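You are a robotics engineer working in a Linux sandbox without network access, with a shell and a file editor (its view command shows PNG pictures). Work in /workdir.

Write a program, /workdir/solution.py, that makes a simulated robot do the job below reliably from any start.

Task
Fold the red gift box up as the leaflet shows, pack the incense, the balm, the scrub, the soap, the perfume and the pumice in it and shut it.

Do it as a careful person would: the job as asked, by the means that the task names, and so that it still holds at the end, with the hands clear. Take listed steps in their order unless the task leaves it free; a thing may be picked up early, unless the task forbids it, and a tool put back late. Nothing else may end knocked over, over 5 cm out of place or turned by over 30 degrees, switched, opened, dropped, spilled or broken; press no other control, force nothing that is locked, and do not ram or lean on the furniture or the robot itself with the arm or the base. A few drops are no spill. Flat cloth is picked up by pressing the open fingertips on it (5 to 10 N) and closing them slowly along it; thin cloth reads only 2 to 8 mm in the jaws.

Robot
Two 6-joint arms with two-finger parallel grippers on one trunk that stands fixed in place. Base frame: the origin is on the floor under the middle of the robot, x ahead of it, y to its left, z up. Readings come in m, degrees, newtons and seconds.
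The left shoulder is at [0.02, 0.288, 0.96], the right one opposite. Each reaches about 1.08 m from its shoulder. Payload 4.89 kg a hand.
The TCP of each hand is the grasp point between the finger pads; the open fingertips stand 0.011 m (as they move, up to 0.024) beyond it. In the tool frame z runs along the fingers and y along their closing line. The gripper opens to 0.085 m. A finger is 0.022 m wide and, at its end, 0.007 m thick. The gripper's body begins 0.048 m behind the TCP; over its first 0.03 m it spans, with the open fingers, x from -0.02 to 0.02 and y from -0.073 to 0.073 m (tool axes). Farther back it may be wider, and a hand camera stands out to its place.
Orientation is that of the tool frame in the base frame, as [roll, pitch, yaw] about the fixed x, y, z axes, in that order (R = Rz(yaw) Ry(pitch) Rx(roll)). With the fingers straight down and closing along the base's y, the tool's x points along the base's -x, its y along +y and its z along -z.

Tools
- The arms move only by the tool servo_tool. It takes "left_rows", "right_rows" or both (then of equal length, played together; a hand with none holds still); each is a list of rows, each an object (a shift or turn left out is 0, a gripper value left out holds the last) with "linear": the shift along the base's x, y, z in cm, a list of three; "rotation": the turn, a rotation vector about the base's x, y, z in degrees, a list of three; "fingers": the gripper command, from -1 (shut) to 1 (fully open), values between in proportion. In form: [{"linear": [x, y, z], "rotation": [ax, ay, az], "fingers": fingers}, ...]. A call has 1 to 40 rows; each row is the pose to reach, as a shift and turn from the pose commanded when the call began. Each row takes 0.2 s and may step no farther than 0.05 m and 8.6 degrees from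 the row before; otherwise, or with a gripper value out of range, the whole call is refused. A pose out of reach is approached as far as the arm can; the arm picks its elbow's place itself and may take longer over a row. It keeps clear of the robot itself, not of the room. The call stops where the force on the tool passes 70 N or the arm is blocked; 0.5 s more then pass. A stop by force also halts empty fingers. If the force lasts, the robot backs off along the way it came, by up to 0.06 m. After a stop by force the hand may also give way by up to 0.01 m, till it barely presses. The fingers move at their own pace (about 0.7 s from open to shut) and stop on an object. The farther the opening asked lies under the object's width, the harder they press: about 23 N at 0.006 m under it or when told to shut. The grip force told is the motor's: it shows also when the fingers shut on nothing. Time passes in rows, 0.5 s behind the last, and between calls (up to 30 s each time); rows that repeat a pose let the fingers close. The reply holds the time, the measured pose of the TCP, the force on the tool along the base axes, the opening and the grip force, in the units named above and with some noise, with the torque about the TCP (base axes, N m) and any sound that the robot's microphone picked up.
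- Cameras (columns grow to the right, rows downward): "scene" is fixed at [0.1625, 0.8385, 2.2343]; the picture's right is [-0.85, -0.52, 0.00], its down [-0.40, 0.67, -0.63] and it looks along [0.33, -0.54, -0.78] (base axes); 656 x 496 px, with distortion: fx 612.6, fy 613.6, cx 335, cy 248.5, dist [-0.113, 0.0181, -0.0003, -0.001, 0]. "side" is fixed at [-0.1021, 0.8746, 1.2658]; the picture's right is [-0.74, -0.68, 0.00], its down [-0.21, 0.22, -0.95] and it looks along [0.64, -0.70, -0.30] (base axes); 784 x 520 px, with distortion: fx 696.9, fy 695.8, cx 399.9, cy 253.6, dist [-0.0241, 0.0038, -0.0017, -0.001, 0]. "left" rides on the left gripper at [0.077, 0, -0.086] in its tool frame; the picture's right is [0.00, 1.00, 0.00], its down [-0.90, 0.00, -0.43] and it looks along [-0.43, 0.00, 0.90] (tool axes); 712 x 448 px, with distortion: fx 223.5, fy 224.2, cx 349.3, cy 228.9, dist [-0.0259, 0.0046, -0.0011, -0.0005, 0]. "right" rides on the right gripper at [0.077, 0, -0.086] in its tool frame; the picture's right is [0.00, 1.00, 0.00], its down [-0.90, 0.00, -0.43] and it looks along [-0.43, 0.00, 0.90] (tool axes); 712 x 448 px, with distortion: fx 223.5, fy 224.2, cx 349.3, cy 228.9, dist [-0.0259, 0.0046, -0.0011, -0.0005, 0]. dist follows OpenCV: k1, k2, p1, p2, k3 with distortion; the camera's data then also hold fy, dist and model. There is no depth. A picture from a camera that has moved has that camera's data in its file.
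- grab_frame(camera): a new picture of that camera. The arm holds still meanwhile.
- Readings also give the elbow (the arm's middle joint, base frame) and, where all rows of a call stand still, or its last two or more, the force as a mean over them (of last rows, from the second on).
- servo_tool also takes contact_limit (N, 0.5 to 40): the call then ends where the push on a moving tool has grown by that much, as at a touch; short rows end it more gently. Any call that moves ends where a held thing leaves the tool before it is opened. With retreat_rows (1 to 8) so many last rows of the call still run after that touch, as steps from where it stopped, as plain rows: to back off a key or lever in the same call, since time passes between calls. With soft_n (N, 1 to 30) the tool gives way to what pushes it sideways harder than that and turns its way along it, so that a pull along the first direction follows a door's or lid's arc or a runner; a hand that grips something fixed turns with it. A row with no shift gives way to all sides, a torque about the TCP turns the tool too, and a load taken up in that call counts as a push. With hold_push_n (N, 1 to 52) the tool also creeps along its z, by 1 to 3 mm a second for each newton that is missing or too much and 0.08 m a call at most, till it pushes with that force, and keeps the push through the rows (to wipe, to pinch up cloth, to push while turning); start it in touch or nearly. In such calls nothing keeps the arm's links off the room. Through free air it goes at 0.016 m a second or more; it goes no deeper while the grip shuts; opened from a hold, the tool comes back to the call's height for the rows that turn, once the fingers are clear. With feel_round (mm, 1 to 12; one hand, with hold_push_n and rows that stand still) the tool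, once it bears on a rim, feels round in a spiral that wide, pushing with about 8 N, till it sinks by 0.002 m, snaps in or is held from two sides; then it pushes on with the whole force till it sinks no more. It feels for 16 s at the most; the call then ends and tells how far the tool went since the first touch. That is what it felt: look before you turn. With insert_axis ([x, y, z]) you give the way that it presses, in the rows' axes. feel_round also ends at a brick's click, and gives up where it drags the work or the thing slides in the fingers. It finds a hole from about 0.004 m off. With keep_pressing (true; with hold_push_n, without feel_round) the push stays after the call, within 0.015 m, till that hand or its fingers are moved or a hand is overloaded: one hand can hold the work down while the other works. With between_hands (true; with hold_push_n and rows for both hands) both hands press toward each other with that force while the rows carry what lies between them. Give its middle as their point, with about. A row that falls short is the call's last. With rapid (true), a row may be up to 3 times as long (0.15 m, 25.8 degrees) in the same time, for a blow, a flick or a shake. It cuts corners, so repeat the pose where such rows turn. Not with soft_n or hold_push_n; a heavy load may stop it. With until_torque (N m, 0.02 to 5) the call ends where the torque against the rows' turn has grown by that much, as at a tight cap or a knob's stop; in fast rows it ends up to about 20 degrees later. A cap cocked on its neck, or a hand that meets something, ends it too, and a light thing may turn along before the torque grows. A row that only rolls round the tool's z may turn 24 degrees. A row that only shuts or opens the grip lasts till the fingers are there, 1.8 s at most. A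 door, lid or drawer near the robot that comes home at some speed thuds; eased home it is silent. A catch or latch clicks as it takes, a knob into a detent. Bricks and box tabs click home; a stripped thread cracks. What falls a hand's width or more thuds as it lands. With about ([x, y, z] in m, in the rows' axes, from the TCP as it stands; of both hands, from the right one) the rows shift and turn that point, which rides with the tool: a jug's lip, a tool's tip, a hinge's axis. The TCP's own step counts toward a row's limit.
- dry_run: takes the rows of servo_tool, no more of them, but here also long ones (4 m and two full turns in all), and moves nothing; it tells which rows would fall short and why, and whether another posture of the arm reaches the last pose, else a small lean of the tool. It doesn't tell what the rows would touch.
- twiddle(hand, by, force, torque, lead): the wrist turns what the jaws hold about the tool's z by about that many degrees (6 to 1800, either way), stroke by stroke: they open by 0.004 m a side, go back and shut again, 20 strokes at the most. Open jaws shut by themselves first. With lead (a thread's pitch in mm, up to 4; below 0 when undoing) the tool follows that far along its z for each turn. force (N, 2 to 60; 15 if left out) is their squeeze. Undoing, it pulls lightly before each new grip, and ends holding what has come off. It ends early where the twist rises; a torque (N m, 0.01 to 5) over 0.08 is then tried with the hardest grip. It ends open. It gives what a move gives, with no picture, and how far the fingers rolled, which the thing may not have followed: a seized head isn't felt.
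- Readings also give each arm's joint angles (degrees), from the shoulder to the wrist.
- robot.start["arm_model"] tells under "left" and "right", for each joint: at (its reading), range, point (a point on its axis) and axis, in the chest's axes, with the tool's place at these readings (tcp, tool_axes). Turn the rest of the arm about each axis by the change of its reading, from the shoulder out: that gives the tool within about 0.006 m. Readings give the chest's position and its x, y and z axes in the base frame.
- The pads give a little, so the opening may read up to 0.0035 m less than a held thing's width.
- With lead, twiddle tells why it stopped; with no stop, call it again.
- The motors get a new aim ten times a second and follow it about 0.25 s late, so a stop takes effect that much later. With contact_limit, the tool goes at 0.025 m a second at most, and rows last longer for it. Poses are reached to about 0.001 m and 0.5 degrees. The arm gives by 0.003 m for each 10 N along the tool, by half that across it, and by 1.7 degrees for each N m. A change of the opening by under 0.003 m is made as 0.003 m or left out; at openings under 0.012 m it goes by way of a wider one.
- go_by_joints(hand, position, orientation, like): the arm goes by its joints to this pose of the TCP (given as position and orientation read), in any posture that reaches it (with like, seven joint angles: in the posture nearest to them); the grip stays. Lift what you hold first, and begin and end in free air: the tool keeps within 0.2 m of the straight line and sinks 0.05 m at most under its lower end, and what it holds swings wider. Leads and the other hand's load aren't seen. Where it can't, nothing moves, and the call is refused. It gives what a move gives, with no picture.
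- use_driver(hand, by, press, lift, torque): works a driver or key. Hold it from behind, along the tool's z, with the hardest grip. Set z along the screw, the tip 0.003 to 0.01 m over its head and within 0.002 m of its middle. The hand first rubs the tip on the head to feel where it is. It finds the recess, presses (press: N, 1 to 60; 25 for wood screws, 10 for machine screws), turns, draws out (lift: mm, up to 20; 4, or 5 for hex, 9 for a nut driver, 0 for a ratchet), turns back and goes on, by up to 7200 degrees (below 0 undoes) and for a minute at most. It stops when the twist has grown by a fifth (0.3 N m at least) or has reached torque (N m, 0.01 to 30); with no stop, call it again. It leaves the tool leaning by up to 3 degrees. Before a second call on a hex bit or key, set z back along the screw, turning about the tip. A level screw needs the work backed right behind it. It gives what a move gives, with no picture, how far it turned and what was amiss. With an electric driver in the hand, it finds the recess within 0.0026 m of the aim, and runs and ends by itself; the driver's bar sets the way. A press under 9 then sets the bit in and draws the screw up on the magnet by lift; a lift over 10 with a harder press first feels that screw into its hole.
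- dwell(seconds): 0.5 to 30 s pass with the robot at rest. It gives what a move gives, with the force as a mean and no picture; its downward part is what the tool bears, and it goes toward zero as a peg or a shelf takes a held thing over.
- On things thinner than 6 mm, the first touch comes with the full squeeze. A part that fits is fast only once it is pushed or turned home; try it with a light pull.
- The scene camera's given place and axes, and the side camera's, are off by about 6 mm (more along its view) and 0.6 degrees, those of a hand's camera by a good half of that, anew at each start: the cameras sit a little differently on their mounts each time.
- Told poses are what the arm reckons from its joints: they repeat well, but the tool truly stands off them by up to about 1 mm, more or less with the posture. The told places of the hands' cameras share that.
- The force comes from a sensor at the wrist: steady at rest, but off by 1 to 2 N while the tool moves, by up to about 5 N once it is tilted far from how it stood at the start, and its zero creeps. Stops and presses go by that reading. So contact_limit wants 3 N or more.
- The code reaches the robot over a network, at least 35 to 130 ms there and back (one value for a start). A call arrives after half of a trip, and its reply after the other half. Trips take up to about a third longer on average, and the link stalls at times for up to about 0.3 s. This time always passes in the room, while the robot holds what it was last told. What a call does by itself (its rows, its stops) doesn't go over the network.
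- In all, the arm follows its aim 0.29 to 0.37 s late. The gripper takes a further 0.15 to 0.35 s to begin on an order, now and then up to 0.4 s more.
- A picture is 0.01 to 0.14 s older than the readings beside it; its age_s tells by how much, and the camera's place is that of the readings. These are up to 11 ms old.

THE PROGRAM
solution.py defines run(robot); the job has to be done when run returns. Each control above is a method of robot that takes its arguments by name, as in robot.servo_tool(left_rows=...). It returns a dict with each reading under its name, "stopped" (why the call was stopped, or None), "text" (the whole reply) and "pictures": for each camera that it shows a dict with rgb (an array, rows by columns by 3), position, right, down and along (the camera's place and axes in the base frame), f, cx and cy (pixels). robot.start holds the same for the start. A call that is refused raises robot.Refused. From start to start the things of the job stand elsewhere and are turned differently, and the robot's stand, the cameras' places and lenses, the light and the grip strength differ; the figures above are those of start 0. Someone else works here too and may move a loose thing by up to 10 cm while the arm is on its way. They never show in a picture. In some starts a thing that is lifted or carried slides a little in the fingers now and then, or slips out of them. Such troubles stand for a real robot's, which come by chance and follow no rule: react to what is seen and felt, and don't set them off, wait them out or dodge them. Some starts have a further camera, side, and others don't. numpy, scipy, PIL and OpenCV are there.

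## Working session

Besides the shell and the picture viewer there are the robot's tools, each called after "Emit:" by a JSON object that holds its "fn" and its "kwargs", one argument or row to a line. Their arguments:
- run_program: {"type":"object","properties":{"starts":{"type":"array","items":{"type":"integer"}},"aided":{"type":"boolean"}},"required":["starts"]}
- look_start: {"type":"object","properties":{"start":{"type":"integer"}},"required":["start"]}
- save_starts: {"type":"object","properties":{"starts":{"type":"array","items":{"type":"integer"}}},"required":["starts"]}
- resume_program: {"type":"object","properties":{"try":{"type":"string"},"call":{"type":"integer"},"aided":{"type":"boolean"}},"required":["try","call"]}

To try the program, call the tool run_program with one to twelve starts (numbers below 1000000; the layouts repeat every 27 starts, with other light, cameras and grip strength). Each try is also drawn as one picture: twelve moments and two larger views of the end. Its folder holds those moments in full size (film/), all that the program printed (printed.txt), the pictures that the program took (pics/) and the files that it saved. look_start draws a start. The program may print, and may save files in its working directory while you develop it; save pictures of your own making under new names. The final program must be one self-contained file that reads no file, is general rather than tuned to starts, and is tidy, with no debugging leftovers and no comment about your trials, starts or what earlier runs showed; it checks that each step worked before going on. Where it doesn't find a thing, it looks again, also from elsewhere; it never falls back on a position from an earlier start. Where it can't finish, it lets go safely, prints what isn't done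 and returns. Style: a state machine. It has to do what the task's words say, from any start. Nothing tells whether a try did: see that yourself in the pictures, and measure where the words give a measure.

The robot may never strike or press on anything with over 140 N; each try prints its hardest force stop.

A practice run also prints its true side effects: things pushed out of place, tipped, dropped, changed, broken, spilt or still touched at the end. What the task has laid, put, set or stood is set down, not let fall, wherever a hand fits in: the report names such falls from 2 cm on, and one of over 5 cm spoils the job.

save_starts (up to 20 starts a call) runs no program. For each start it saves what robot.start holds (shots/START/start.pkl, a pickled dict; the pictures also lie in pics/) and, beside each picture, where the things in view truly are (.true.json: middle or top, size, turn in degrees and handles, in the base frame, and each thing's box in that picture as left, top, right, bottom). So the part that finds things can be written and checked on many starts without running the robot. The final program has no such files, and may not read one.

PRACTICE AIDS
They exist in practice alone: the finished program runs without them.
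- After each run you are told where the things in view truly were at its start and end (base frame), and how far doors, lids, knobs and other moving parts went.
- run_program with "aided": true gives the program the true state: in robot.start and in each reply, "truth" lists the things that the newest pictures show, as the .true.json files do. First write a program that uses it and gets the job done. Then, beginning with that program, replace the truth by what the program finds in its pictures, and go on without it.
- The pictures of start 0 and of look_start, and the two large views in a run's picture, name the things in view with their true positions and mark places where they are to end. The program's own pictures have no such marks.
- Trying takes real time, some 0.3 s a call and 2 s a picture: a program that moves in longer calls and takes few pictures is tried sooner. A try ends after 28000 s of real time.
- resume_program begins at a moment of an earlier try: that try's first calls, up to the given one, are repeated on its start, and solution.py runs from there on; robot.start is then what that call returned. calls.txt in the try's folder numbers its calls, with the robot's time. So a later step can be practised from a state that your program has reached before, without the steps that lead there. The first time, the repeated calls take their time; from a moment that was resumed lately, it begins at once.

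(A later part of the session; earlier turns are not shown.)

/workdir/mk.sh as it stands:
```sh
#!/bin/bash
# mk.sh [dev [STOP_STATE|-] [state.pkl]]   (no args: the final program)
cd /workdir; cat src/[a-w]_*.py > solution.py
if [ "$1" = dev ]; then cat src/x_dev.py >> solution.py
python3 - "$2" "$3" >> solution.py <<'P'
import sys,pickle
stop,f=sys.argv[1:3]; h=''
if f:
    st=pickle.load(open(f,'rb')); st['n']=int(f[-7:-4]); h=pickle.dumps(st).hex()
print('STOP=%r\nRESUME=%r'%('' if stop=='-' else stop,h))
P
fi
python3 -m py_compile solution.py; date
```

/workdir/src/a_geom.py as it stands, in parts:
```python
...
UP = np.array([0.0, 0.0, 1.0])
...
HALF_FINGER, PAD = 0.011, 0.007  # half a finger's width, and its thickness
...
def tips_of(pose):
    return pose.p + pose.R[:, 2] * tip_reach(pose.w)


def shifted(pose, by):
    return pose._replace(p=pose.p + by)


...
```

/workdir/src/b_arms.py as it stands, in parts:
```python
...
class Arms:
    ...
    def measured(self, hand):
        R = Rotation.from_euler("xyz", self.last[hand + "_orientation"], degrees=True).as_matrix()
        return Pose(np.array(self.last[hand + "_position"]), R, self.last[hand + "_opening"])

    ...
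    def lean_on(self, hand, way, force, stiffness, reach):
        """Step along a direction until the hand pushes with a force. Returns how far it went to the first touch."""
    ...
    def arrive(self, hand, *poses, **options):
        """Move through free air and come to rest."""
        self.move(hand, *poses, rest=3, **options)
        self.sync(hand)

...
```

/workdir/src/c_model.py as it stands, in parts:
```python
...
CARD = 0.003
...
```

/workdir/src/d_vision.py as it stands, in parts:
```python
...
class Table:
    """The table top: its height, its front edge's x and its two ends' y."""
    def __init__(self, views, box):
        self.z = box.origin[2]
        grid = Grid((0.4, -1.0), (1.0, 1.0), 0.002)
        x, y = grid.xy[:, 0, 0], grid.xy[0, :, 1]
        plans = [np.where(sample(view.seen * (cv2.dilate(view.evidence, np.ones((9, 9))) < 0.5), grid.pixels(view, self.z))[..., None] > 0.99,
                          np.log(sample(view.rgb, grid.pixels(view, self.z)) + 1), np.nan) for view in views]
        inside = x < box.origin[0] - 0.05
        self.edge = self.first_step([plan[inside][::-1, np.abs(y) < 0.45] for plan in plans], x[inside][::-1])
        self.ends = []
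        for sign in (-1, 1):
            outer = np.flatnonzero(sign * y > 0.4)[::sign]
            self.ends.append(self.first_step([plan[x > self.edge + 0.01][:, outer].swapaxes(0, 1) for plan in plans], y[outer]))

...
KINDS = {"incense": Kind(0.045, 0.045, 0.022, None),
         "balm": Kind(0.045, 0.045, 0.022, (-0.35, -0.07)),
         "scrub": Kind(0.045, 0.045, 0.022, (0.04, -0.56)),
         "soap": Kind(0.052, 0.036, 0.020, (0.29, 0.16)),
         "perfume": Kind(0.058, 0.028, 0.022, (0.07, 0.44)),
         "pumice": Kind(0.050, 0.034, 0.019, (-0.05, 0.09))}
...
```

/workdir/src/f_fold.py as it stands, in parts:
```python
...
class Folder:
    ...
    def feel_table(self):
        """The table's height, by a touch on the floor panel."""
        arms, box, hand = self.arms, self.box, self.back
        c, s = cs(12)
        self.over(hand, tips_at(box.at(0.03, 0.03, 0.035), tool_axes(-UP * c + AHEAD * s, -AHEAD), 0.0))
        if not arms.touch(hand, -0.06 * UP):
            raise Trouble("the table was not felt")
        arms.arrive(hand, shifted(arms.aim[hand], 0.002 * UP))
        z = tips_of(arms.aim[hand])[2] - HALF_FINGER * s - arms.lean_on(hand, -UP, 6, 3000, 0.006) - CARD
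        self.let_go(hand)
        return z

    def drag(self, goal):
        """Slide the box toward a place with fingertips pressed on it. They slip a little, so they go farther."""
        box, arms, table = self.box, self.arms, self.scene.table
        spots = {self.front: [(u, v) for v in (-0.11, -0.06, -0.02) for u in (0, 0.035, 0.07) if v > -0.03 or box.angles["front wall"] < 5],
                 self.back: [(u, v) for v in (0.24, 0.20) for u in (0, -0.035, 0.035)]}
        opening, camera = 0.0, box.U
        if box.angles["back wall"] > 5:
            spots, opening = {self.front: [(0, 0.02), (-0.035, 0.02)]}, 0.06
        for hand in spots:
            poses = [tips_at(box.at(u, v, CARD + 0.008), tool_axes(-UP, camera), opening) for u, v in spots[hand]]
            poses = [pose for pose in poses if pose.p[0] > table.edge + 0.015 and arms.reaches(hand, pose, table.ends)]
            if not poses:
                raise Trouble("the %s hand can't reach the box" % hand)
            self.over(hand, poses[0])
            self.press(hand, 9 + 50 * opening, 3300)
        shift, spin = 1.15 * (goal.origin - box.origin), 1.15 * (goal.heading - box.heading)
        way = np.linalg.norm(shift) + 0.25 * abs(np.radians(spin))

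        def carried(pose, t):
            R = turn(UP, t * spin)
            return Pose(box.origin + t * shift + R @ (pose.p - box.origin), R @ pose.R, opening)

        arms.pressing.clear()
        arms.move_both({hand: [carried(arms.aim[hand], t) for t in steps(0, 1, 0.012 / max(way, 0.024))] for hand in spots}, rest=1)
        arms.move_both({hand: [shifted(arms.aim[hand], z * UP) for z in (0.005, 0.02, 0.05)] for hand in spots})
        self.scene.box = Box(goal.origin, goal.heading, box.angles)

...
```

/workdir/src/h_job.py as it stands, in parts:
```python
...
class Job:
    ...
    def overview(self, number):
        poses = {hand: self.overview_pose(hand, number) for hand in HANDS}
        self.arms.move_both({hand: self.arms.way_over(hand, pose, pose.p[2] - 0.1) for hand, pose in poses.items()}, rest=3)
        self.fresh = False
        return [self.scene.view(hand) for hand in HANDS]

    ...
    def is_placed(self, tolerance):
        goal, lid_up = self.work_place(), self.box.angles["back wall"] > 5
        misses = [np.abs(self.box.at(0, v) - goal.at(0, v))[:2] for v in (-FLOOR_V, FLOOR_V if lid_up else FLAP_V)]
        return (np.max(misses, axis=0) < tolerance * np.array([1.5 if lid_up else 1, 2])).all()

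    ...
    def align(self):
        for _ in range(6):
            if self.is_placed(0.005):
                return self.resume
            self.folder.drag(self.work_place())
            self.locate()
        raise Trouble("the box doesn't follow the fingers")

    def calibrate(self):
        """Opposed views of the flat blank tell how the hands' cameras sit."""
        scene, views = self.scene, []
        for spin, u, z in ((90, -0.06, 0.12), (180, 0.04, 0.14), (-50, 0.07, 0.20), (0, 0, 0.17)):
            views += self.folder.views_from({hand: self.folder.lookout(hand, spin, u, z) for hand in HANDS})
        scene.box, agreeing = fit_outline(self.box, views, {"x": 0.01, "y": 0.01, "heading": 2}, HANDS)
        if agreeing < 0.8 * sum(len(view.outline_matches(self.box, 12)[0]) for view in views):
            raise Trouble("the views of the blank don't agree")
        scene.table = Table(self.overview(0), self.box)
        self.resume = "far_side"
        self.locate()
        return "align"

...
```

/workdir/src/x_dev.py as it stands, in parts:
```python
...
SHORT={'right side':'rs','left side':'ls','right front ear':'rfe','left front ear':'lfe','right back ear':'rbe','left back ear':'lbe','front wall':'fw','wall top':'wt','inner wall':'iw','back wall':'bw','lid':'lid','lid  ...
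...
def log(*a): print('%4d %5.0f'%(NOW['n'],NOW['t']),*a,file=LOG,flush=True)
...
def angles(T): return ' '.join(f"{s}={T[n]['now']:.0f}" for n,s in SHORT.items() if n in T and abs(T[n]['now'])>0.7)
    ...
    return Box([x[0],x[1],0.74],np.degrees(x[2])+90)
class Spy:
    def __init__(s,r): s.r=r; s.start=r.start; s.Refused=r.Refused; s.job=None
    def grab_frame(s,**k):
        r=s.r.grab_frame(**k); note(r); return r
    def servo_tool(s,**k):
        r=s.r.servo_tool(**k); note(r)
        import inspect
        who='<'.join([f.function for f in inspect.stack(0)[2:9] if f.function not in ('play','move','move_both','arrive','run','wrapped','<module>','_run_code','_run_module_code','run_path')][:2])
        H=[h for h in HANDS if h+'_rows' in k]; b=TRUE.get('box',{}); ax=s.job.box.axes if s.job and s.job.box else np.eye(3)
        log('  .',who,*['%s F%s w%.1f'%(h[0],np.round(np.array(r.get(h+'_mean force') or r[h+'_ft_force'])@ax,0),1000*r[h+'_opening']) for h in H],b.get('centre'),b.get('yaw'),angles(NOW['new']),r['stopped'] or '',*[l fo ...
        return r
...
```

View /workdir/runs/034_start3/film.png

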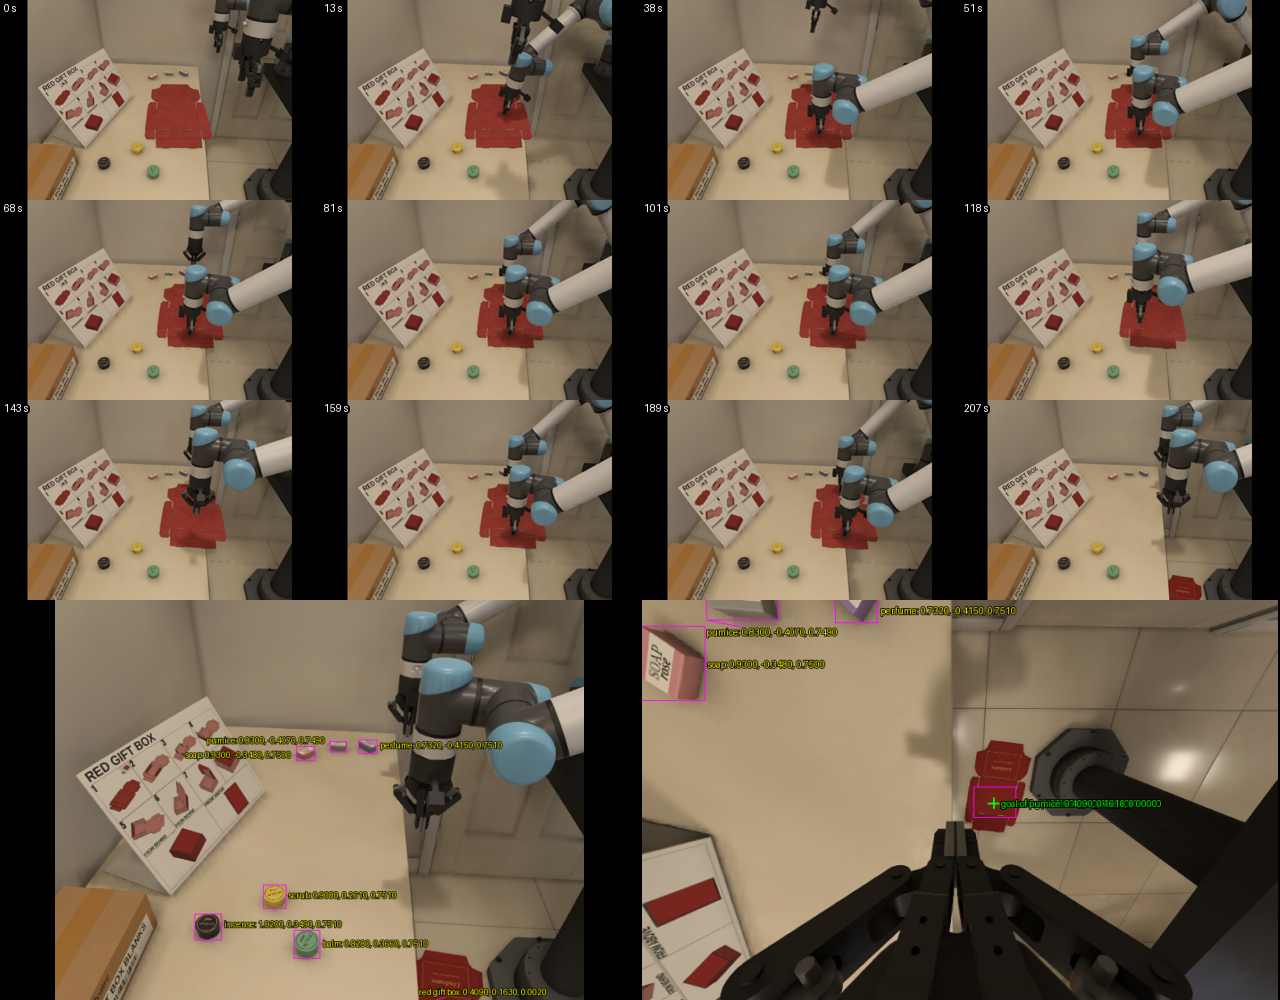

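```bash
cd /workdir && python3 - <<'E'
import re
def sub(f,a,b,n=1):
    s=open(f).read(); assert s.count(a)>=1,(f,a); open(f,'w').write(s.replace(a,b) if n==0 else s.replace(a,b,n))
sub('src/d_vision.py','inside = x < box.origin[0] - 0.05','inside = x < box.origin[0]')
sub('src/h_job.py','''        scene.table = Table(self.overview(0), self.box)
''','''        table = Table(self.overview(0), self.box)
        if abs(table.edge - scene.table.edge) < 0.015:
            scene.table.edge = table.edge
''')
sub('src/f_fold.py','''        arms.arrive(hand, shifted(arms.aim[hand], 0.002 * UP))
        z = tips_of(arms.aim[hand])[2] - HALF_FINGER * s - arms.lean_on(hand, -UP, 6, 3000, 0.006) - CARD
''','''        arms.lean_on(hand, -UP, 5, 3000, 0.006)
        z = tips_of(arms.measured(hand))[2] - HALF_FINGER * s - CARD
''')
sub('src/f_fold.py','shift, spin = 1.15 * (goal.origin - box.origin), 1.15 * (goal.heading - box.heading)','shift, spin = 1.2 * (goal.origin - box.origin), 1.3 * (goal.heading - box.heading)')
sub('src/h_job.py','self.is_placed(0.005)','self.is_placed(0.007)')
sub('src/x_dev.py',"r['stopped'] or ''","(r['stopped'] or '')[:70].replace('stopped in ','').replace('the force on the tool changed by as much as was asked','TOUCH').replace('the force on the tool changed by','TOUCH')")
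sub('src/x_dev.py',"b.get('centre'),b.get('yaw'),angles(NOW['new'])","DELTA(b),")
sub('src/x_dev.py',"DELTA(b),,","DELTA(b),")
sub('src/x_dev.py',"class Spy:",'''PREV={}
def DELTA(b):
    out=[]
    now=(tuple(b.get('centre',())),b.get('yaw'))
    if PREV.get('box')!=now: out.append('box%s %s'%(list(now[0]),now[1])); PREV['box']=now
    for n,s in SHORT.items():
        if n in NOW['new'] and abs(NOW['new'][n]['now']-PREV.get(n,0))>1.5: PREV[n]=NOW['new'][n]['now']; out.append('%s=%.0f'%(s,PREV[n]))
    for n in KINDS:
        if n in NOW['new']:
            c=np.array(NOW['new'][n]['centre'])
            if n in PREV and np.linalg.norm(c-PREV[n])>0.0025: out.append('%s%s'%(n,c.tolist())); PREV[n]=c
            PREV.setdefault(n,c)
    return ' '.join(out)
class Spy:''')
E
cat > sub.py <<'E'
def sub(f,a,b,n=1):
    f='/workdir/src/'+f if '/' not in f else f
    s=open(f).read(); assert s.count(a)>=1,(f,a); assert n==0 or s.count(a)==1,('ambiguous',f,a); open(f,'w').write(s.replace(a,b))
E
cat > lg.sh <<'E'
#!/bin/bash
# lg.sh RUN [from [to]] : brief log (no servo lines); lg.sh -v RUN from to : all lines
V=0; if [ "$1" = -v ]; then V=1; shift; fi
for d in /workdir/runs/$1*; do echo "== $d"; awk -v a=${2:-0} -v b=${3:-99999} -v V=$V '{ if ($1 ~ /^[0-9]+$/) n=$1; if (n>=a && n<=b && (V || $3!="." || /heard|blocked|passed/)) print }' $d/log.txt | cut -c1-${W:-200}; done
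E
chmod +x lg.sh; ./mk.sh dev
```

```text
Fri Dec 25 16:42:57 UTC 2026
```

Emit:
{"fn": "run_program", "kwargs": {
  "starts": [3],
  "aided": true
}}

```text
start 3: the program ran to its end; ended at 488 s after 215 calls; force stops 0; side effects: none; picture: runs/035_start3/film.png
truly, at the start (base frame, m): red gift box middle [0.755, 0.047, 0.741], turned -175.0 degrees; incense middle [1.02, 0.349, 0.751], turned 4.0 degrees; red gift box inside top [0.755, 0.045, 0.743], turned -175.0 degrees; balm middle [0.828, 0.366, 0.751], turned 72.0 degrees; scrub middle [0.908, 0.261, 0.751], turned 23.0 degrees; soap middle [0.93, -0.348, 0.75], turned -129.0 degrees; perfume middle [0.732, -0.415, 0.751], turned -44.0 degrees; pumice middle [0.83, -0.407, 0.749], turned -4.0 degrees; red gift box right lid wing middle [0.658, -0.173, 0.741], turned to 0.0 degrees (shut 90.0, open 0.0); red gift box lid flap middle [0.782, -0.256, 0.741], turned to 0.0 degrees (shut 90.0, open 0.0); red gift box right back ear middle [0.639, -0.069, 0.741], turned to 0.0 degrees (shut 90.0, open 0.0); red gift box lid middle [0.773, -0.159, 0.741], turned to 0.0 degrees (shut 90.0, open 0.0); red gift box right front ear middle [0.62, 0.143, 0.741], turned to -0.0 degrees (shut 90.0, open 0.0); red gift box inner wall middle [0.741, 0.208, 0.741], turned to -0.0 degrees (shut 90.0, open 0.0); red gift box back wall middle [0.764, -0.059, 0.741], turned to -0.0 degrees (shut 90.0, open 0.0); red gift box wall top middle [0.743, 0.181, 0.741], turned to -0.0 degrees (shut 90.0, open 0.0)
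truly, at the end (base frame, m): red gift box middle [0.675, 0.042, 0.741], turned -178.0 degrees; incense middle [1.02, 0.349, 0.751], turned 4.0 degrees; red gift box inside top [0.675, 0.04, 0.743], turned -178.0 degrees; balm middle [0.828, 0.366, 0.751], turned 72.0 degrees; scrub middle [0.908, 0.261, 0.751], turned 23.0 degrees; soap middle [0.93, -0.348, 0.75], turned -129.0 degrees; perfume middle [0.732, -0.415, 0.751], turned -44.0 degrees; pumice middle [0.83, -0.407, 0.749], turned -4.0 degrees; red gift box inner wall middle [0.67, 0.163, 0.804], turned to 17.2 degrees (shut 90.0, open 0.0); red gift box wall top middle [0.67, 0.161, 0.777], turned to 31.3 degrees (shut 90.0, open 0.0); red gift box left side middle [0.782, 0.046, 0.766], turned to 77.0 degrees (shut 90.0, open 0.0); red gift box right front ear middle [0.592, 0.118, 0.773], turned to 86.5 degrees (shut 90.0, open 0.0); red gift box left back ear middle [0.758, -0.034, 0.772], turned to 89.4 degrees (shut 90.0, open 0.0); red gift box front wall middle [0.671, 0.142, 0.758], turned to 40.6 degrees (shut 90.0, open 0.0); red gift box left front ear middle [0.75, 0.124, 0.772], turned to 87.8 degrees (shut 90.0, open 0.0); red gift box right side middle [0.567, 0.037, 0.765], turned to 74.4 degrees (shut 90.0, open 0.0)
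truly, parts that move: red gift box right lid wing turns from 90 (shut) to 0 (open) degrees: 0 at the start, 0 to 0.1 on the way, 0.1 at the end; red gift box lid flap turns from 90 (shut) to 0 (open) degrees: 0 at the start, 0 to 0.2 on the way, 0.1 at the end; red gift box right back ear turns from 90 (shut) to 0 (open) degrees: 0 at the start, -20.8 to 165.3 on the way, 86.5 at the end; red gift box lid turns from 90 (shut) to 0 (open) degrees: 0 at the start, 0 to 0.1 on the way, 0 at the end; red gift box right front ear turns from 90 (shut) to 0 (open) degrees: -0 at the start, -20.9 to 165.4 on the way, 86.5 at the end; red gift box inner wall turns from 90 (shut) to 0 (open) degrees: -0 at the start, -0 to 39.9 on the way, 17.2 at the end; red gift box back wall turns from 90 (shut) to 0 (open) degrees: -0 at the start, -0.1 to 0.1 on the way, -0 at the end; red gift box wall top turns from 90 (shut) to 0 (open) degrees: -0 at the start, -0 to 67.8 on the way, 31.3 at the end
Trouble in locking the inner wall: the double wall is not between the fingers
Trouble in locking the inner wall: the box has moved
Trouble in locking the inner wall: the box has moved
Trouble in locking the inner wall: the double wall is not between the fingers
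Not done: locking the inner wall; creasing the lid's far wing; creasing the lid's near wing; creasing the lid's flap; raising the back wall; packing the six things; shutting the lid. Packed: nothing.
```

```bash
cd /workdir && ./lg.sh 035 | grep -v "^           "; ls runs/035_start3/*.pkl | tr '\n' ' '
```

```text
== /workdir/runs/035_start3
   9    16 track 2 [0.7532 0.0459 0.7394] -85.0 err [-1.7 -1.1 -0.6] -0.06 moved 0.4 {} |  0.1s
  12    20 track 2 [0.7526 0.0475 0.7394] -84.7 err [-2.5  0.4 -0.6] 0.26 moved 1.9 {} |  0.2s
  13    20 items 10.7s table 0.7394 0.629 [-0.559  0.654] 
  13    20 STATE -> align {}
  29    60 track 2 [0.6985 0.0397 0.7394] -88.4 err [ 2.8  0.2 -0.6] 0.41 moved 22.9 {} |  0.2s
  43    86 track 2 [0.6858 0.0401 0.7394] -89.4 err [ 3.1  0.2 -0.6] 0.36 moved 5.4 {} |  0.1s
  43    86 STATE -> calibrate 
  62   116 track 2 [0.6832 0.0404 0.7394] -89.7 err [ 0.5  0.5 -0.6] -0.03 moved 0.4 {} |  0.1s
  62   116 STATE -> align {'left': [1.9, -2.8, 0.4, 0.1, 0.2, 7.7], 'right': [-5.7, -2.8, 8.4, 0.3, 2.1, -3.5]}
  62   116 STATE -> far_side 
  67   127 track 1 [0.6834 0.041  0.7394] -89.9 err [ 0.7  0.5 -0.6] -0.09 moved 0.7 {} |  0.1s
  85   168 track 2 [0.6838 0.0403 0.7394] -89.7 err [ 1.5 -0.1 -0.6] -0.24 moved 1.3 {'far side': 80} | ls=76 lfe=-8 lbe=-8 0.2s
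  85   168 STATE -> near_side 
  90   177 track 1 [0.6827 0.0412 0.7394] -89.6 err [ 0.2  0.9 -0.6] -0.24 moved 1.5 {'far side': 69} | ls=76 lfe=-8 lbe=-8 0.1s
  98   199 track 2 [0.685  0.0405 0.7394] -89.9 err [ 1.9  0.2 -0.6] -0.30 moved 2.7 {'near side': 72, 'far side': 80} | rs=74 ls=76 rfe=-7 lfe=-8 rbe=-7 lbe=-8 0.2s
  98   199 STATE -> back_ears 
 102   208 track 1 [0.6856 0.0407 0.7394] -90.0 err [ 2.4  0.3 -0.6] -0.37 moved 0.8 {'near side': 72, 'far side': 80} | rs=74 ls=76 rfe=-7 lfe=-8 rbe=-7 lbe=-8 0.1s
 116   247 track 2 [0.6855 0.0406 0.7394] -89.8 err [ 1.8  0.2 -0.6] -0.28 moved 0.9 {'near side': 68, 'near back ear': 88, 'far side': 77, 'far back ear': 88} | rs=69 ls=72 rfe=-7 lfe=-8 rbe=87 lbe=9
 116   247 STATE -> front_ears 
 121   257 track 1 [0.685  0.0419 0.7394] -89.3 err [ 1.3  1.6 -0.6] 0.27 moved 2.3 {'near side': 65, 'near back ear': 88, 'far side': 64, 'far back ear': 88} | rs=69 ls=72 rfe=-7 lfe=-8 rbe=87 lbe=90
 135   296 track 2 [0.6852 0.0404 0.7394] -89.7 err [ 1.3 -0.  -0.6] -0.14 moved 2.4 {'near side': 70, 'near front ear': 89, 'near back ear': 88, 'far side': 75, 'far front ear': 89, 'far back ear': 8
 135   296 STATE -> front_wall 
 139   304 track 1 [0.6843 0.0396 0.7394] -89.7 err [-0.1 -0.8 -0.6] 0.04 moved 1.2 {'near side': 72, 'near front ear': 90, 'near back ear': 88, 'far side': 74, 'far front ear': 90, 'far back ear': 88
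 154   338 track 2 [0.6856 0.0394 0.7394] -89.7 err [ 1.2 -0.3 -0.6] -0.18 moved 1.4 {'front wall': 47, 'near side': 70, 'near front ear': 91, 'near back ear': 88, 'far side': 75, 'far front ear': 91,
 154   338 STATE -> lock 
 159   347 track 1 [0.6866 0.0404 0.7394] -90.0 err [ 0.7 -0.3 -0.6] -0.08 moved 1.8 {'front wall': 45, 'near side': 70, 'near front ear': 92, 'near back ear': 88, 'far side': 93, 'far front ear': 90,
 173   396 TROUBLE lock the double wall is not between the fingers -> lock
 176   401 track 2 [0.6843 0.0408 0.7394] -89.7 err [ 2.4  0.3 -0.6] -0.32 moved 2.7 {'front wall': 72, 'wall top': 80, 'inner wall': 120, 'near side': 73, 'near front ear': 92, 'near back ear': 88, '
 181   410 track 1 [0.6857 0.0549 0.7394] -89.7 err [ 1.3 13.3 -0.6] 0.07 moved 14.2 {'front wall': 66, 'wall top': 16, 'inner wall': 165, 'near side': 74, 'near front ear': 92, 'near back ear': 88, '
 183   416 TROUBLE lock the box has moved -> lock
 186   420 track 2 [0.6814 0.0506 0.7394] -89.1 err [ 0.8  9.  -0.6] -0.07 moved 6.7 {'front wall': 62, 'wall top': 1, 'inner wall': 179, 'near side': 76, 'near front ear': 92, 'near back ear': 88, 'f
 191   429 track 1 [0.6988 0.0509 0.7394] -89.5 err [16.7  9.2 -0.6] -0.24 moved 17.9 {'front wall': 62, 'wall top': 1, 'inner wall': 179, 'near side': 39, 'near front ear': 92, 'near back ear': 88, '
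 193   435 TROUBLE lock the box has moved -> lock
 196   439 track 2 [0.6788 0.0421 0.7394] -88.9 err [ 1.1  0.2 -0.6] -0.14 moved 22.6 {'front wall': 52, 'wall top': 8, 'inner wall': 58, 'near side': 76, 'near front ear': 92, 'near back ear': 88, 'f
 201   448 track 1 [0.6791 0.0364 0.7394] -88.6 err [ 0.2 -5.3 -0.6] 0.04 moved 5.9 {'front wall': 46, 'wall top': 14, 'inner wall': 55, 'near side': 77, 'near front ear': 92, 'near back ear': 88, 'fa
 215   488 TROUBLE lock the double wall is not between the fingers -> None
runs/035_start3/state_013.pkl runs/035_start3/state_043.pkl runs/035_start3/state_062.pkl runs/035_start3/state_085.pkl runs/035_start3/state_098.pkl runs/035_start3/state_116.pkl runs/035_start3/state_135.pkl runs/035_start3/state_154.pkl 
```

```bash
cd /workdir && W=260 ./lg.sh -v 035 62 176 | grep -v "lean_on<press\|views_from"; grep -n "def roll_front" -A42 old/c_fold_v1.py
```

```text
== /workdir/runs/035_start3
  62   116 track 2 [0.6832 0.0404 0.7394] -89.7 err [ 0.5  0.5 -0.6] -0.03 moved 0.4 {} |  0.1s
  62   116 STATE -> align {'left': [1.9, -2.8, 0.4, 0.1, 0.2, 7.7], 'right': [-5.7, -2.8, 8.4, 0.3, 2.1, -3.5]}
  62   116 STATE -> far_side 
  63   122   . over<hold r F[-2. -1.  0.] w0.0  
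  64   124   . touch<press r F[-2. -1.  1.] w0.0 box[0.683, 0.04, 0.741] -180.0 row 6 (right hand): TOUCH as muc
  67   127 track 1 [0.6834 0.041  0.7394] -89.9 err [ 0.7  0.5 -0.6] -0.09 moved 0.7 {} |  0.1s
  68   132   . over<lift_flat l F[ 0. -1. -1.] w50.4  
  69   133   . lift_flat<fold_flat l F[-0. -1.  1.] w50.4  
  70   135   . lean_on<lift_flat l F[ 3. -1.  4.] w50.8  
  71   136   . lean_on<lift_flat l F[ 3. -1.  4.] w50.8  
  72   138   . lean_on<lift_flat l F[ 3. -1.  4.] w50.8  
  73   139   . lean_on<lift_flat l F[-0. -1.  6.] w50.8  
  74   141   . lift_flat<fold_flat l F[-2. -1.  3.] w50.8  
  75   142   . lean_on<lift_flat l F[-2. -1.  2.] w50.8  
  76   144   . lean_on<lift_flat l F[-7. -1.  1.] w50.4  
  77   145   . lean_on<lift_flat l F[-10.  -1.   1.] w50.4  
  78   147   . lift_flat<fold_flat l F[-10.  -1.   1.] w50.8 ls=7 
  79   150   . lift_flat<fold_flat l F[-13.  -1.  -1.] w50.4 box[0.683, 0.041, 0.741] -180.0 ls=27 
  80   156   . swing<fold_flat l F[-10.  -1.   9.] w50.8 ls=145 lfe=-24 lbe=-24 
  81   160   . swing<fold_flat l F[ 0.  0. -0.] w50.0 ls=76 lfe=-8 
  82   162   . let_go<far_side r F[-1. -1. -0.] w0.0 box[0.682, 0.04, 0.741] -180.0 lbe=-8 
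  85   168 track 2 [0.6838 0.0403 0.7394] -89.7 err [ 1.5 -0.1 -0.6] -0.24 moved 1.3 {'far side': 80} | ls=76 lfe=-8 lbe=-8 0.2s
  85   168 STATE -> near_side 
  86   172   . over<hold r F[-2. -1. -0.] w0.0  
  87   174   . touch<press r F[-2. -1.  1.] w0.0  row 6 (right hand): TOUCH as muc
  90   177 track 1 [0.6827 0.0412 0.7394] -89.6 err [ 0.2  0.9 -0.6] -0.24 moved 1.5 {'far side': 69} | ls=76 lfe=-8 lbe=-8 0.1s
  91   183   . over<fold_overhang l F[ 1. -1. -0.] w0.0  
  92   184   . fold_overhang<near_side l F[ 1. -0. -1.] w0.0  
  93   190   . swing<fold_overhang l F[11. -2. 10.] w0.0 box[0.684, 0.041, 0.741] -180.0 rs=144 rfe=-21 rbe=-21 
  94   193   . swing<fold_overhang l F[-0. -1. -1.] w0.0 rs=74 rfe=-7 rbe=-7 
  95   195   . let_go<near_side r F[-1. -1. -1.] w0.0 box[0.683, 0.04, 0.741] -180.0 
  98   199 track 2 [0.685  0.0405 0.7394] -89.9 err [ 1.9  0.2 -0.6] -0.30 moved 2.7 {'near side': 72, 'far side': 80} | rs=74 ls=76 rfe=-7 lfe=-8 rbe=-7 lbe=-8 0.2s
  98   199 STATE -> back_ears 
  99   204   . over<hold l F[-0. -0. -1.] w0.0  
 100   206   . touch<press l F[-0. -0. -0.] w0.0  row 5 (left hand): TOUCH as much
 102   208 track 1 [0.6856 0.0407 0.7394] -90.0 err [ 2.4  0.3 -0.6] -0.37 moved 0.8 {'near side': 72, 'far side': 80} | rs=74 ls=76 rfe=-7 lfe=-8 rbe=-7 lbe=-8 0.1s
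 103   212   . over<fold_ear r F[-0. -0.  0.] w0.0  
 104   214   . fold_ear<fold_ears r F[-2.  1.  2.] w0.0 ls=80 lbe=2 
 105   219   . fold_ear<fold_ears r F[ 1. -0.  0.] w0.0 box[0.684, 0.04, 0.741] -180.0 ls=72 lbe=170 
 106   222   . fold_ear<fold_ears r F[ 1. -0. -0.] w0.0 lbe=90 
 107   224   . fold_ear<fold_ears r F[ 0. -0. -0.] w0.0  
 108   229   . over<fold_ear r F[ 0. -0.  0.] w0.0 box[0.684, 0.04, 0.742] -180.0 
 109   230   . fold_ear<fold_ears r F[ 2. -0.  7.] w0.0 box[0.684, 0.04, 0.741] -180.0 rs=82 rbe=5 
 110   236   . fold_ear<fold_ears r F[-1.  0. -0.] w0.0 box[0.684, 0.04, 0.742] -180.0 rs=69 rbe=165 
 111   239   . fold_ear<fold_ears r F[ 1. -0.  0.] w0.0 rbe=92 
 112   241   . fold_ear<fold_ears r F[ 0. -0. -0.] w0.0 rbe=87 
 113   242   . let_go<fold_ears l F[-0. -0. -1.] w0.0  
 116   247 track 2 [0.6855 0.0406 0.7394] -89.8 err [ 1.8  0.2 -0.6] -0.28 moved 0.9 {'near side': 68, 'near back ear': 88, 'far side': 77, 'far back ear': 88} | rs=69 ls=72 rfe=-7 lfe=-8 rbe=87 lbe=90 0.3s
 116   247 STATE -> front_ears 
 117   252   . over<hold r F[-2. -1.  0.] w0.0  
 118   253   . touch<press r F[-2. -1.  1.] w0.0 box[0.684, 0.04, 0.741] -180.0 row 5 (right hand): TOUCH as muc
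 121   257 track 1 [0.685  0.0419 0.7394] -89.3 err [ 1.3  1.6 -0.6] 0.27 moved 2.3 {'near side': 65, 'near back ear': 88, 'far side': 64, 'far back ear': 88} | rs=69 ls=72 rfe=-7 lfe=-8 rbe=87 lbe=90 0.2s
 122   261   . over<fold_ear l F[-0. -0. -1.] w0.0  
 123   263   . fold_ear<fold_ears l F[-3. -1.  6.] w0.0 ls=82 lfe=1 
 124   268   . fold_ear<fold_ears l F[ 0. -0. -1.] w0.0 ls=72 lfe=168 
 125   271   . fold_ear<fold_ears l F[ 0. -0. -1.] w0.0 lfe=88 
 126   273   . fold_ear<fold_ears l F[-0. -1. -1.] w0.0  
 127   278   . over<fold_ear l F[ 0. -0. -1.] w0.0 box[0.684, 0.041, 0.741] -180.0 
 128   280   . fold_ear<fold_ears l F[ 3. -2.  8.] w0.0 rs=82 rfe=4 
 129   285   . fold_ear<fold_ears l F[-1. -1. -1.] w0.0 rs=69 rfe=165 
 130   288   . fold_ear<fold_ears l F[-0. -0. -1.] w0.0 rfe=88 
 131   290   . fold_ear<fold_ears l F[-0. -1. -1.] w0.0 rfe=86 
 132   292   . let_go<fold_ears r F[-2. -1. -1.] w0.0 box[0.684, 0.04, 0.741] -180.0 
 135   296 track 2 [0.6852 0.0404 0.7394] -89.7 err [ 1.3 -0.  -0.6] -0.14 moved 2.4 {'near side': 70, 'near front ear': 89, 'near back ear': 88, 'far side': 75, 'far front ear': 89, 'far back ear': 88} | rs=69 ls=72 rfe=86 lfe=88 rbe=86 lbe=90 0.4s
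 135   296 STATE -> front_wall 
 136   301   . over<hold r F[-2. -1. -0.] w0.0  
 137   303   . touch<press r F[-2. -1.  1.] w0.0  row 6 (right hand): TOUCH as muc
 139   304 track 1 [0.6843 0.0396 0.7394] -89.7 err [-0.1 -0.8 -0.6] 0.04 moved 1.2 {'near side': 72, 'near front ear': 90, 'near back ear': 88, 'far side': 74, 'far front ear': 90, 'far back ear': 88} | rs=69 ls=72 rfe=86 lfe=88 rbe=86 lbe=90 0.3s
 140   307   . over<lift_flat l F[-1. -0. -1.] w49.6  
 141   309   . lift_flat<fold_flat l F[-0. -1.  1.] w49.6  
 142   310   . lean_on<lift_flat l F[ 2. -0.  4.] w50.0  
 143   312   . lean_on<lift_flat l F[ 0. -1.  6.] w50.0  
 144   313   . lift_flat<fold_flat l F[ 1. -2.  1.] w50.0  
 145   315   . lean_on<lift_flat l F[-0. -7.  2.] w49.6  
 146   316   . lean_on<lift_flat l F[-0. -9.  2.] w49.6 box[0.685, 0.04, 0.741] -180.0 
 147   318   . lift_flat<fold_flat l F[ 3. -9.  2.] w50.0 fw=2 
 148   322   . lift_flat<fold_flat l F[-2. -6. -1.] w49.6 fw=8 wt=5 iw=5 
 149   329   . swing<fold_flat l F[-0. -2.  1.] w50.0 rfe=93 fw=91 wt=8 iw=7 
 150   332   . swing<fold_flat l F[-0. -0. -1.] w49.6 fw=44 wt=1 iw=1 
 151   334   . let_go<front_wall r F[-1. -1. -0.] w0.0 box[0.684, 0.04, 0.742] -180.0 
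 154   338 track 2 [0.6856 0.0394 0.7394] -89.7 err [ 1.2 -0.3 -0.6] -0.18 moved 1.4 {'front wall': 47, 'near side': 70, 'near front ear': 91, 'near back ear': 88, 'far side': 75, 'far front ear': 91, 'far back ear': 88} | rs=69 ls=72 rfe=86 lfe=88 rbe=86 lbe=
 154   338 STATE -> lock 
 155   342   . over<hold_side r F[-2. -1. -0.] w55.2  
 156   344   . hold_side<lock r F[-2. -1.  1.] w2.8 box[0.686, 0.041, 0.741] 180.0 ls=92 
 157   345   . lean_on<hold_side r F[ 2. -0. 13.] w2.8 box[0.686, 0.041, 0.742] 180.0 
 158   347   . lean_on<hold_side r F[ 2.  0. 15.] w2.8  
 159   347 track 1 [0.6866 0.0404 0.7394] -90.0 err [ 0.7 -0.3 -0.6] -0.08 moved 1.8 {'front wall': 45, 'near side': 70, 'near front ear': 92, 'near back ear': 88, 'far side': 93, 'far front ear': 90, 'far back ear': 88} | rs=69 ls=92 rfe=86 lfe=88 rbe=86 lbe=
 160   350   . over<roll_front l F[-1. -1. -0.] w41.6  
 161   354   . roll_front<lock l F[ 0. -1. -1.] w41.6 box[0.686, 0.041, 0.742] -180.0 rfe=89 lfe=90 fw=88 wt=4 iw=3 
 162   359   . roll_front<lock l F[ 2. -4.  8.] w42.4 box[0.687, 0.04, 0.741] -180.0 rs=82 rfe=122 fw=90 wt=66 iw=18 
 163   362   . roll_front<lock l F[-1. -0.  4.] w42.0  
 164   366   . roll_front<lock l F[-1. -2. 13.] w50.4 box[0.687, 0.041, 0.741] -180.0 rs=87 rfe=105 iw=36 
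 165   367   . roll_front<lock l F[-3. -2.  3.] w46.0 wt=64 
 166   369   . roll_front<lock l F[-2.  1.  2.] w45.2 rfe=97 fw=84 iw=38 
 167   371   . roll_front<lock l F[-3.  0.  3.] w44.0 rfe=90 fw=79 wt=68 
 168   377   . roll_front<lock l F[-2.  0.  2.] w43.6  
 169   379   . roll_front<lock l F[ 0. -1. 11.] w44.0 iw=40 
 170   386   . grip<withdraw l F[-1. -1.  4.] w62.0 rs=84 rfe=96 fw=90 wt=59 iw=30 
 171   390   . touch<withdraw l F[-0. -0. -1.] w55.6 rfe=86 fw=51 wt=38 iw=21 
 172   392   . grip<withdraw r F[-2. -1. -0.] w14.8 box[0.686, 0.041, 0.742] -180.0 ls=84 lfe=88 
 173   396   . touch<withdraw r F[-1. -1. -1.] w14.8 box[0.682, 0.041, 0.741] -179.0 rs=74 ls=77 
 173   396 TROUBLE lock the double wall is not between the fingers -> lock
 176   401 track 2 [0.6843 0.0408 0.7394] -89.7 err [ 2.4  0.3 -0.6] -0.32 moved 2.7 {'front wall': 72, 'wall top': 80, 'inner wall': 120, 'near side': 73, 'near front ear': 92, 'near back ear': 88, 'far side': 82, 'far front ear': 90, 'far back ear': 88} | rs
214:    def roll_front(self):
215-        box, arms, hand = self.box, self.arms, self.front
216-        opening = 0.042
217-        wall = Flap(box.at(0.005, -FLOOR_V, CARD / 2), -box.V, WALL + WALL_TOP + INNER_WALL, box.U, -box.V, opening)
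218-        top = Flap(wall.hinge + WALL * UP, -box.V, WALL_TOP + INNER_WALL, box.U, -box.V, opening)
219-        self.over(hand, wall.both(22, 0, 0.010), height=0.14)
220-        arms.move(hand, *[wall.both(angle, 0.001, 0.010) for angle in steps(22, 90, 4)], rest=2)
221-        st(self, "wall", hand)
222-        arms.move(hand, *[top.both(angle, 0.002, 0.010) for angle in steps(90, 174, 5)], rest=2)
223-        st(self, "roll", hand)
224-        start = arms.aim[hand]
225-        pivot = start.p + box.U * (opening + PAD) / 2 + 0.007 * box.V
226-        sense = np.sign(np.cross(box.U, box.V)[2])
227-        turned = lambda R: Pose(pivot + R @ (start.p - pivot), R @ start.R, opening)
228-        arms.move(hand, *[turned(turn(UP, sense * angle)) for angle in steps(0, 90, 7.5)], rest=2)
229-        st(self, "turned", hand)
230-        u = (arms.aim[hand].p - box.origin) @ box.U
231-        pose = lambda outer, z, opening: tips_at(box.at(u, outer + opening / 2, z), arms.aim[hand].R, opening)
232-        arms.move(hand, pose(-FLOOR_V - 0.006, 0.012, opening), step=0.004, rest=2)
233-        st(self, "down", hand)
234-        for outer, z, w in ((0.002, 0.014, 0.030), (0.002, 0.016, 0.020), (0.002, 0.018, 0.011), (-0.0034, 0.019, 0.0), (-0.0034, 0.014, 0.0)):
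235-            arms.move(hand, pose(-FLOOR_V - outer, z, w), step=0.004, rest=4)
236-            st(self, "z %.3f w %.4f" % (z, arms.measured(hand).w), hand)
237-
238-    def seat_tabs(self):
239-        box, arms, hand = self.box, self.arms, self.back
240-        arms.pressing.pop(hand, None)
241-        arms.move(hand, shifted(arms.aim[hand], 0.006 * UP)._replace(w=0.03), rest=3)
242-        arms.arrive(hand, shifted(arms.aim[hand], 0.07 * UP))
243-        st(self, "side free", hand)
244-        R = tool_axes(-UP * cs(25)[0] - box.V * cs(25)[1], box.V)
245-        ridge = tips_at(box.at(-0.075, -FLOOR_V + 0.007, 0.058), R, 0.0)
246-        arms.arrive(hand, shifted(ridge, 0.025 * UP), ridge)
247-        for force in (10, 10, 10, 10):
248-            arms.lean_on(hand, -UP, force, 2500, 0.008)
249-            st(self, "top %s" % ((arms.measured(hand).p - ridge.p) @ box.axes), hand)
250-        for i in range(3):
251-            arms.move(self.front, shifted(arms.aim[self.front], -0.004 * UP), rest=3)
252-            st(self, "pull %s %s" % ((arms.measured(hand).p - ridge.p) @ box.axes, arms.force(hand)), self.front)
253-        arms.move(self.front, shifted(arms.aim[self.front], 0.012 * UP), rest=3)
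254-        arms.grip(self.front, 0.02)
255-        st(self, "open", self.front)
256-        arms.arrive(self.front, shifted(arms.aim[self.front], 0.08 * UP))
```

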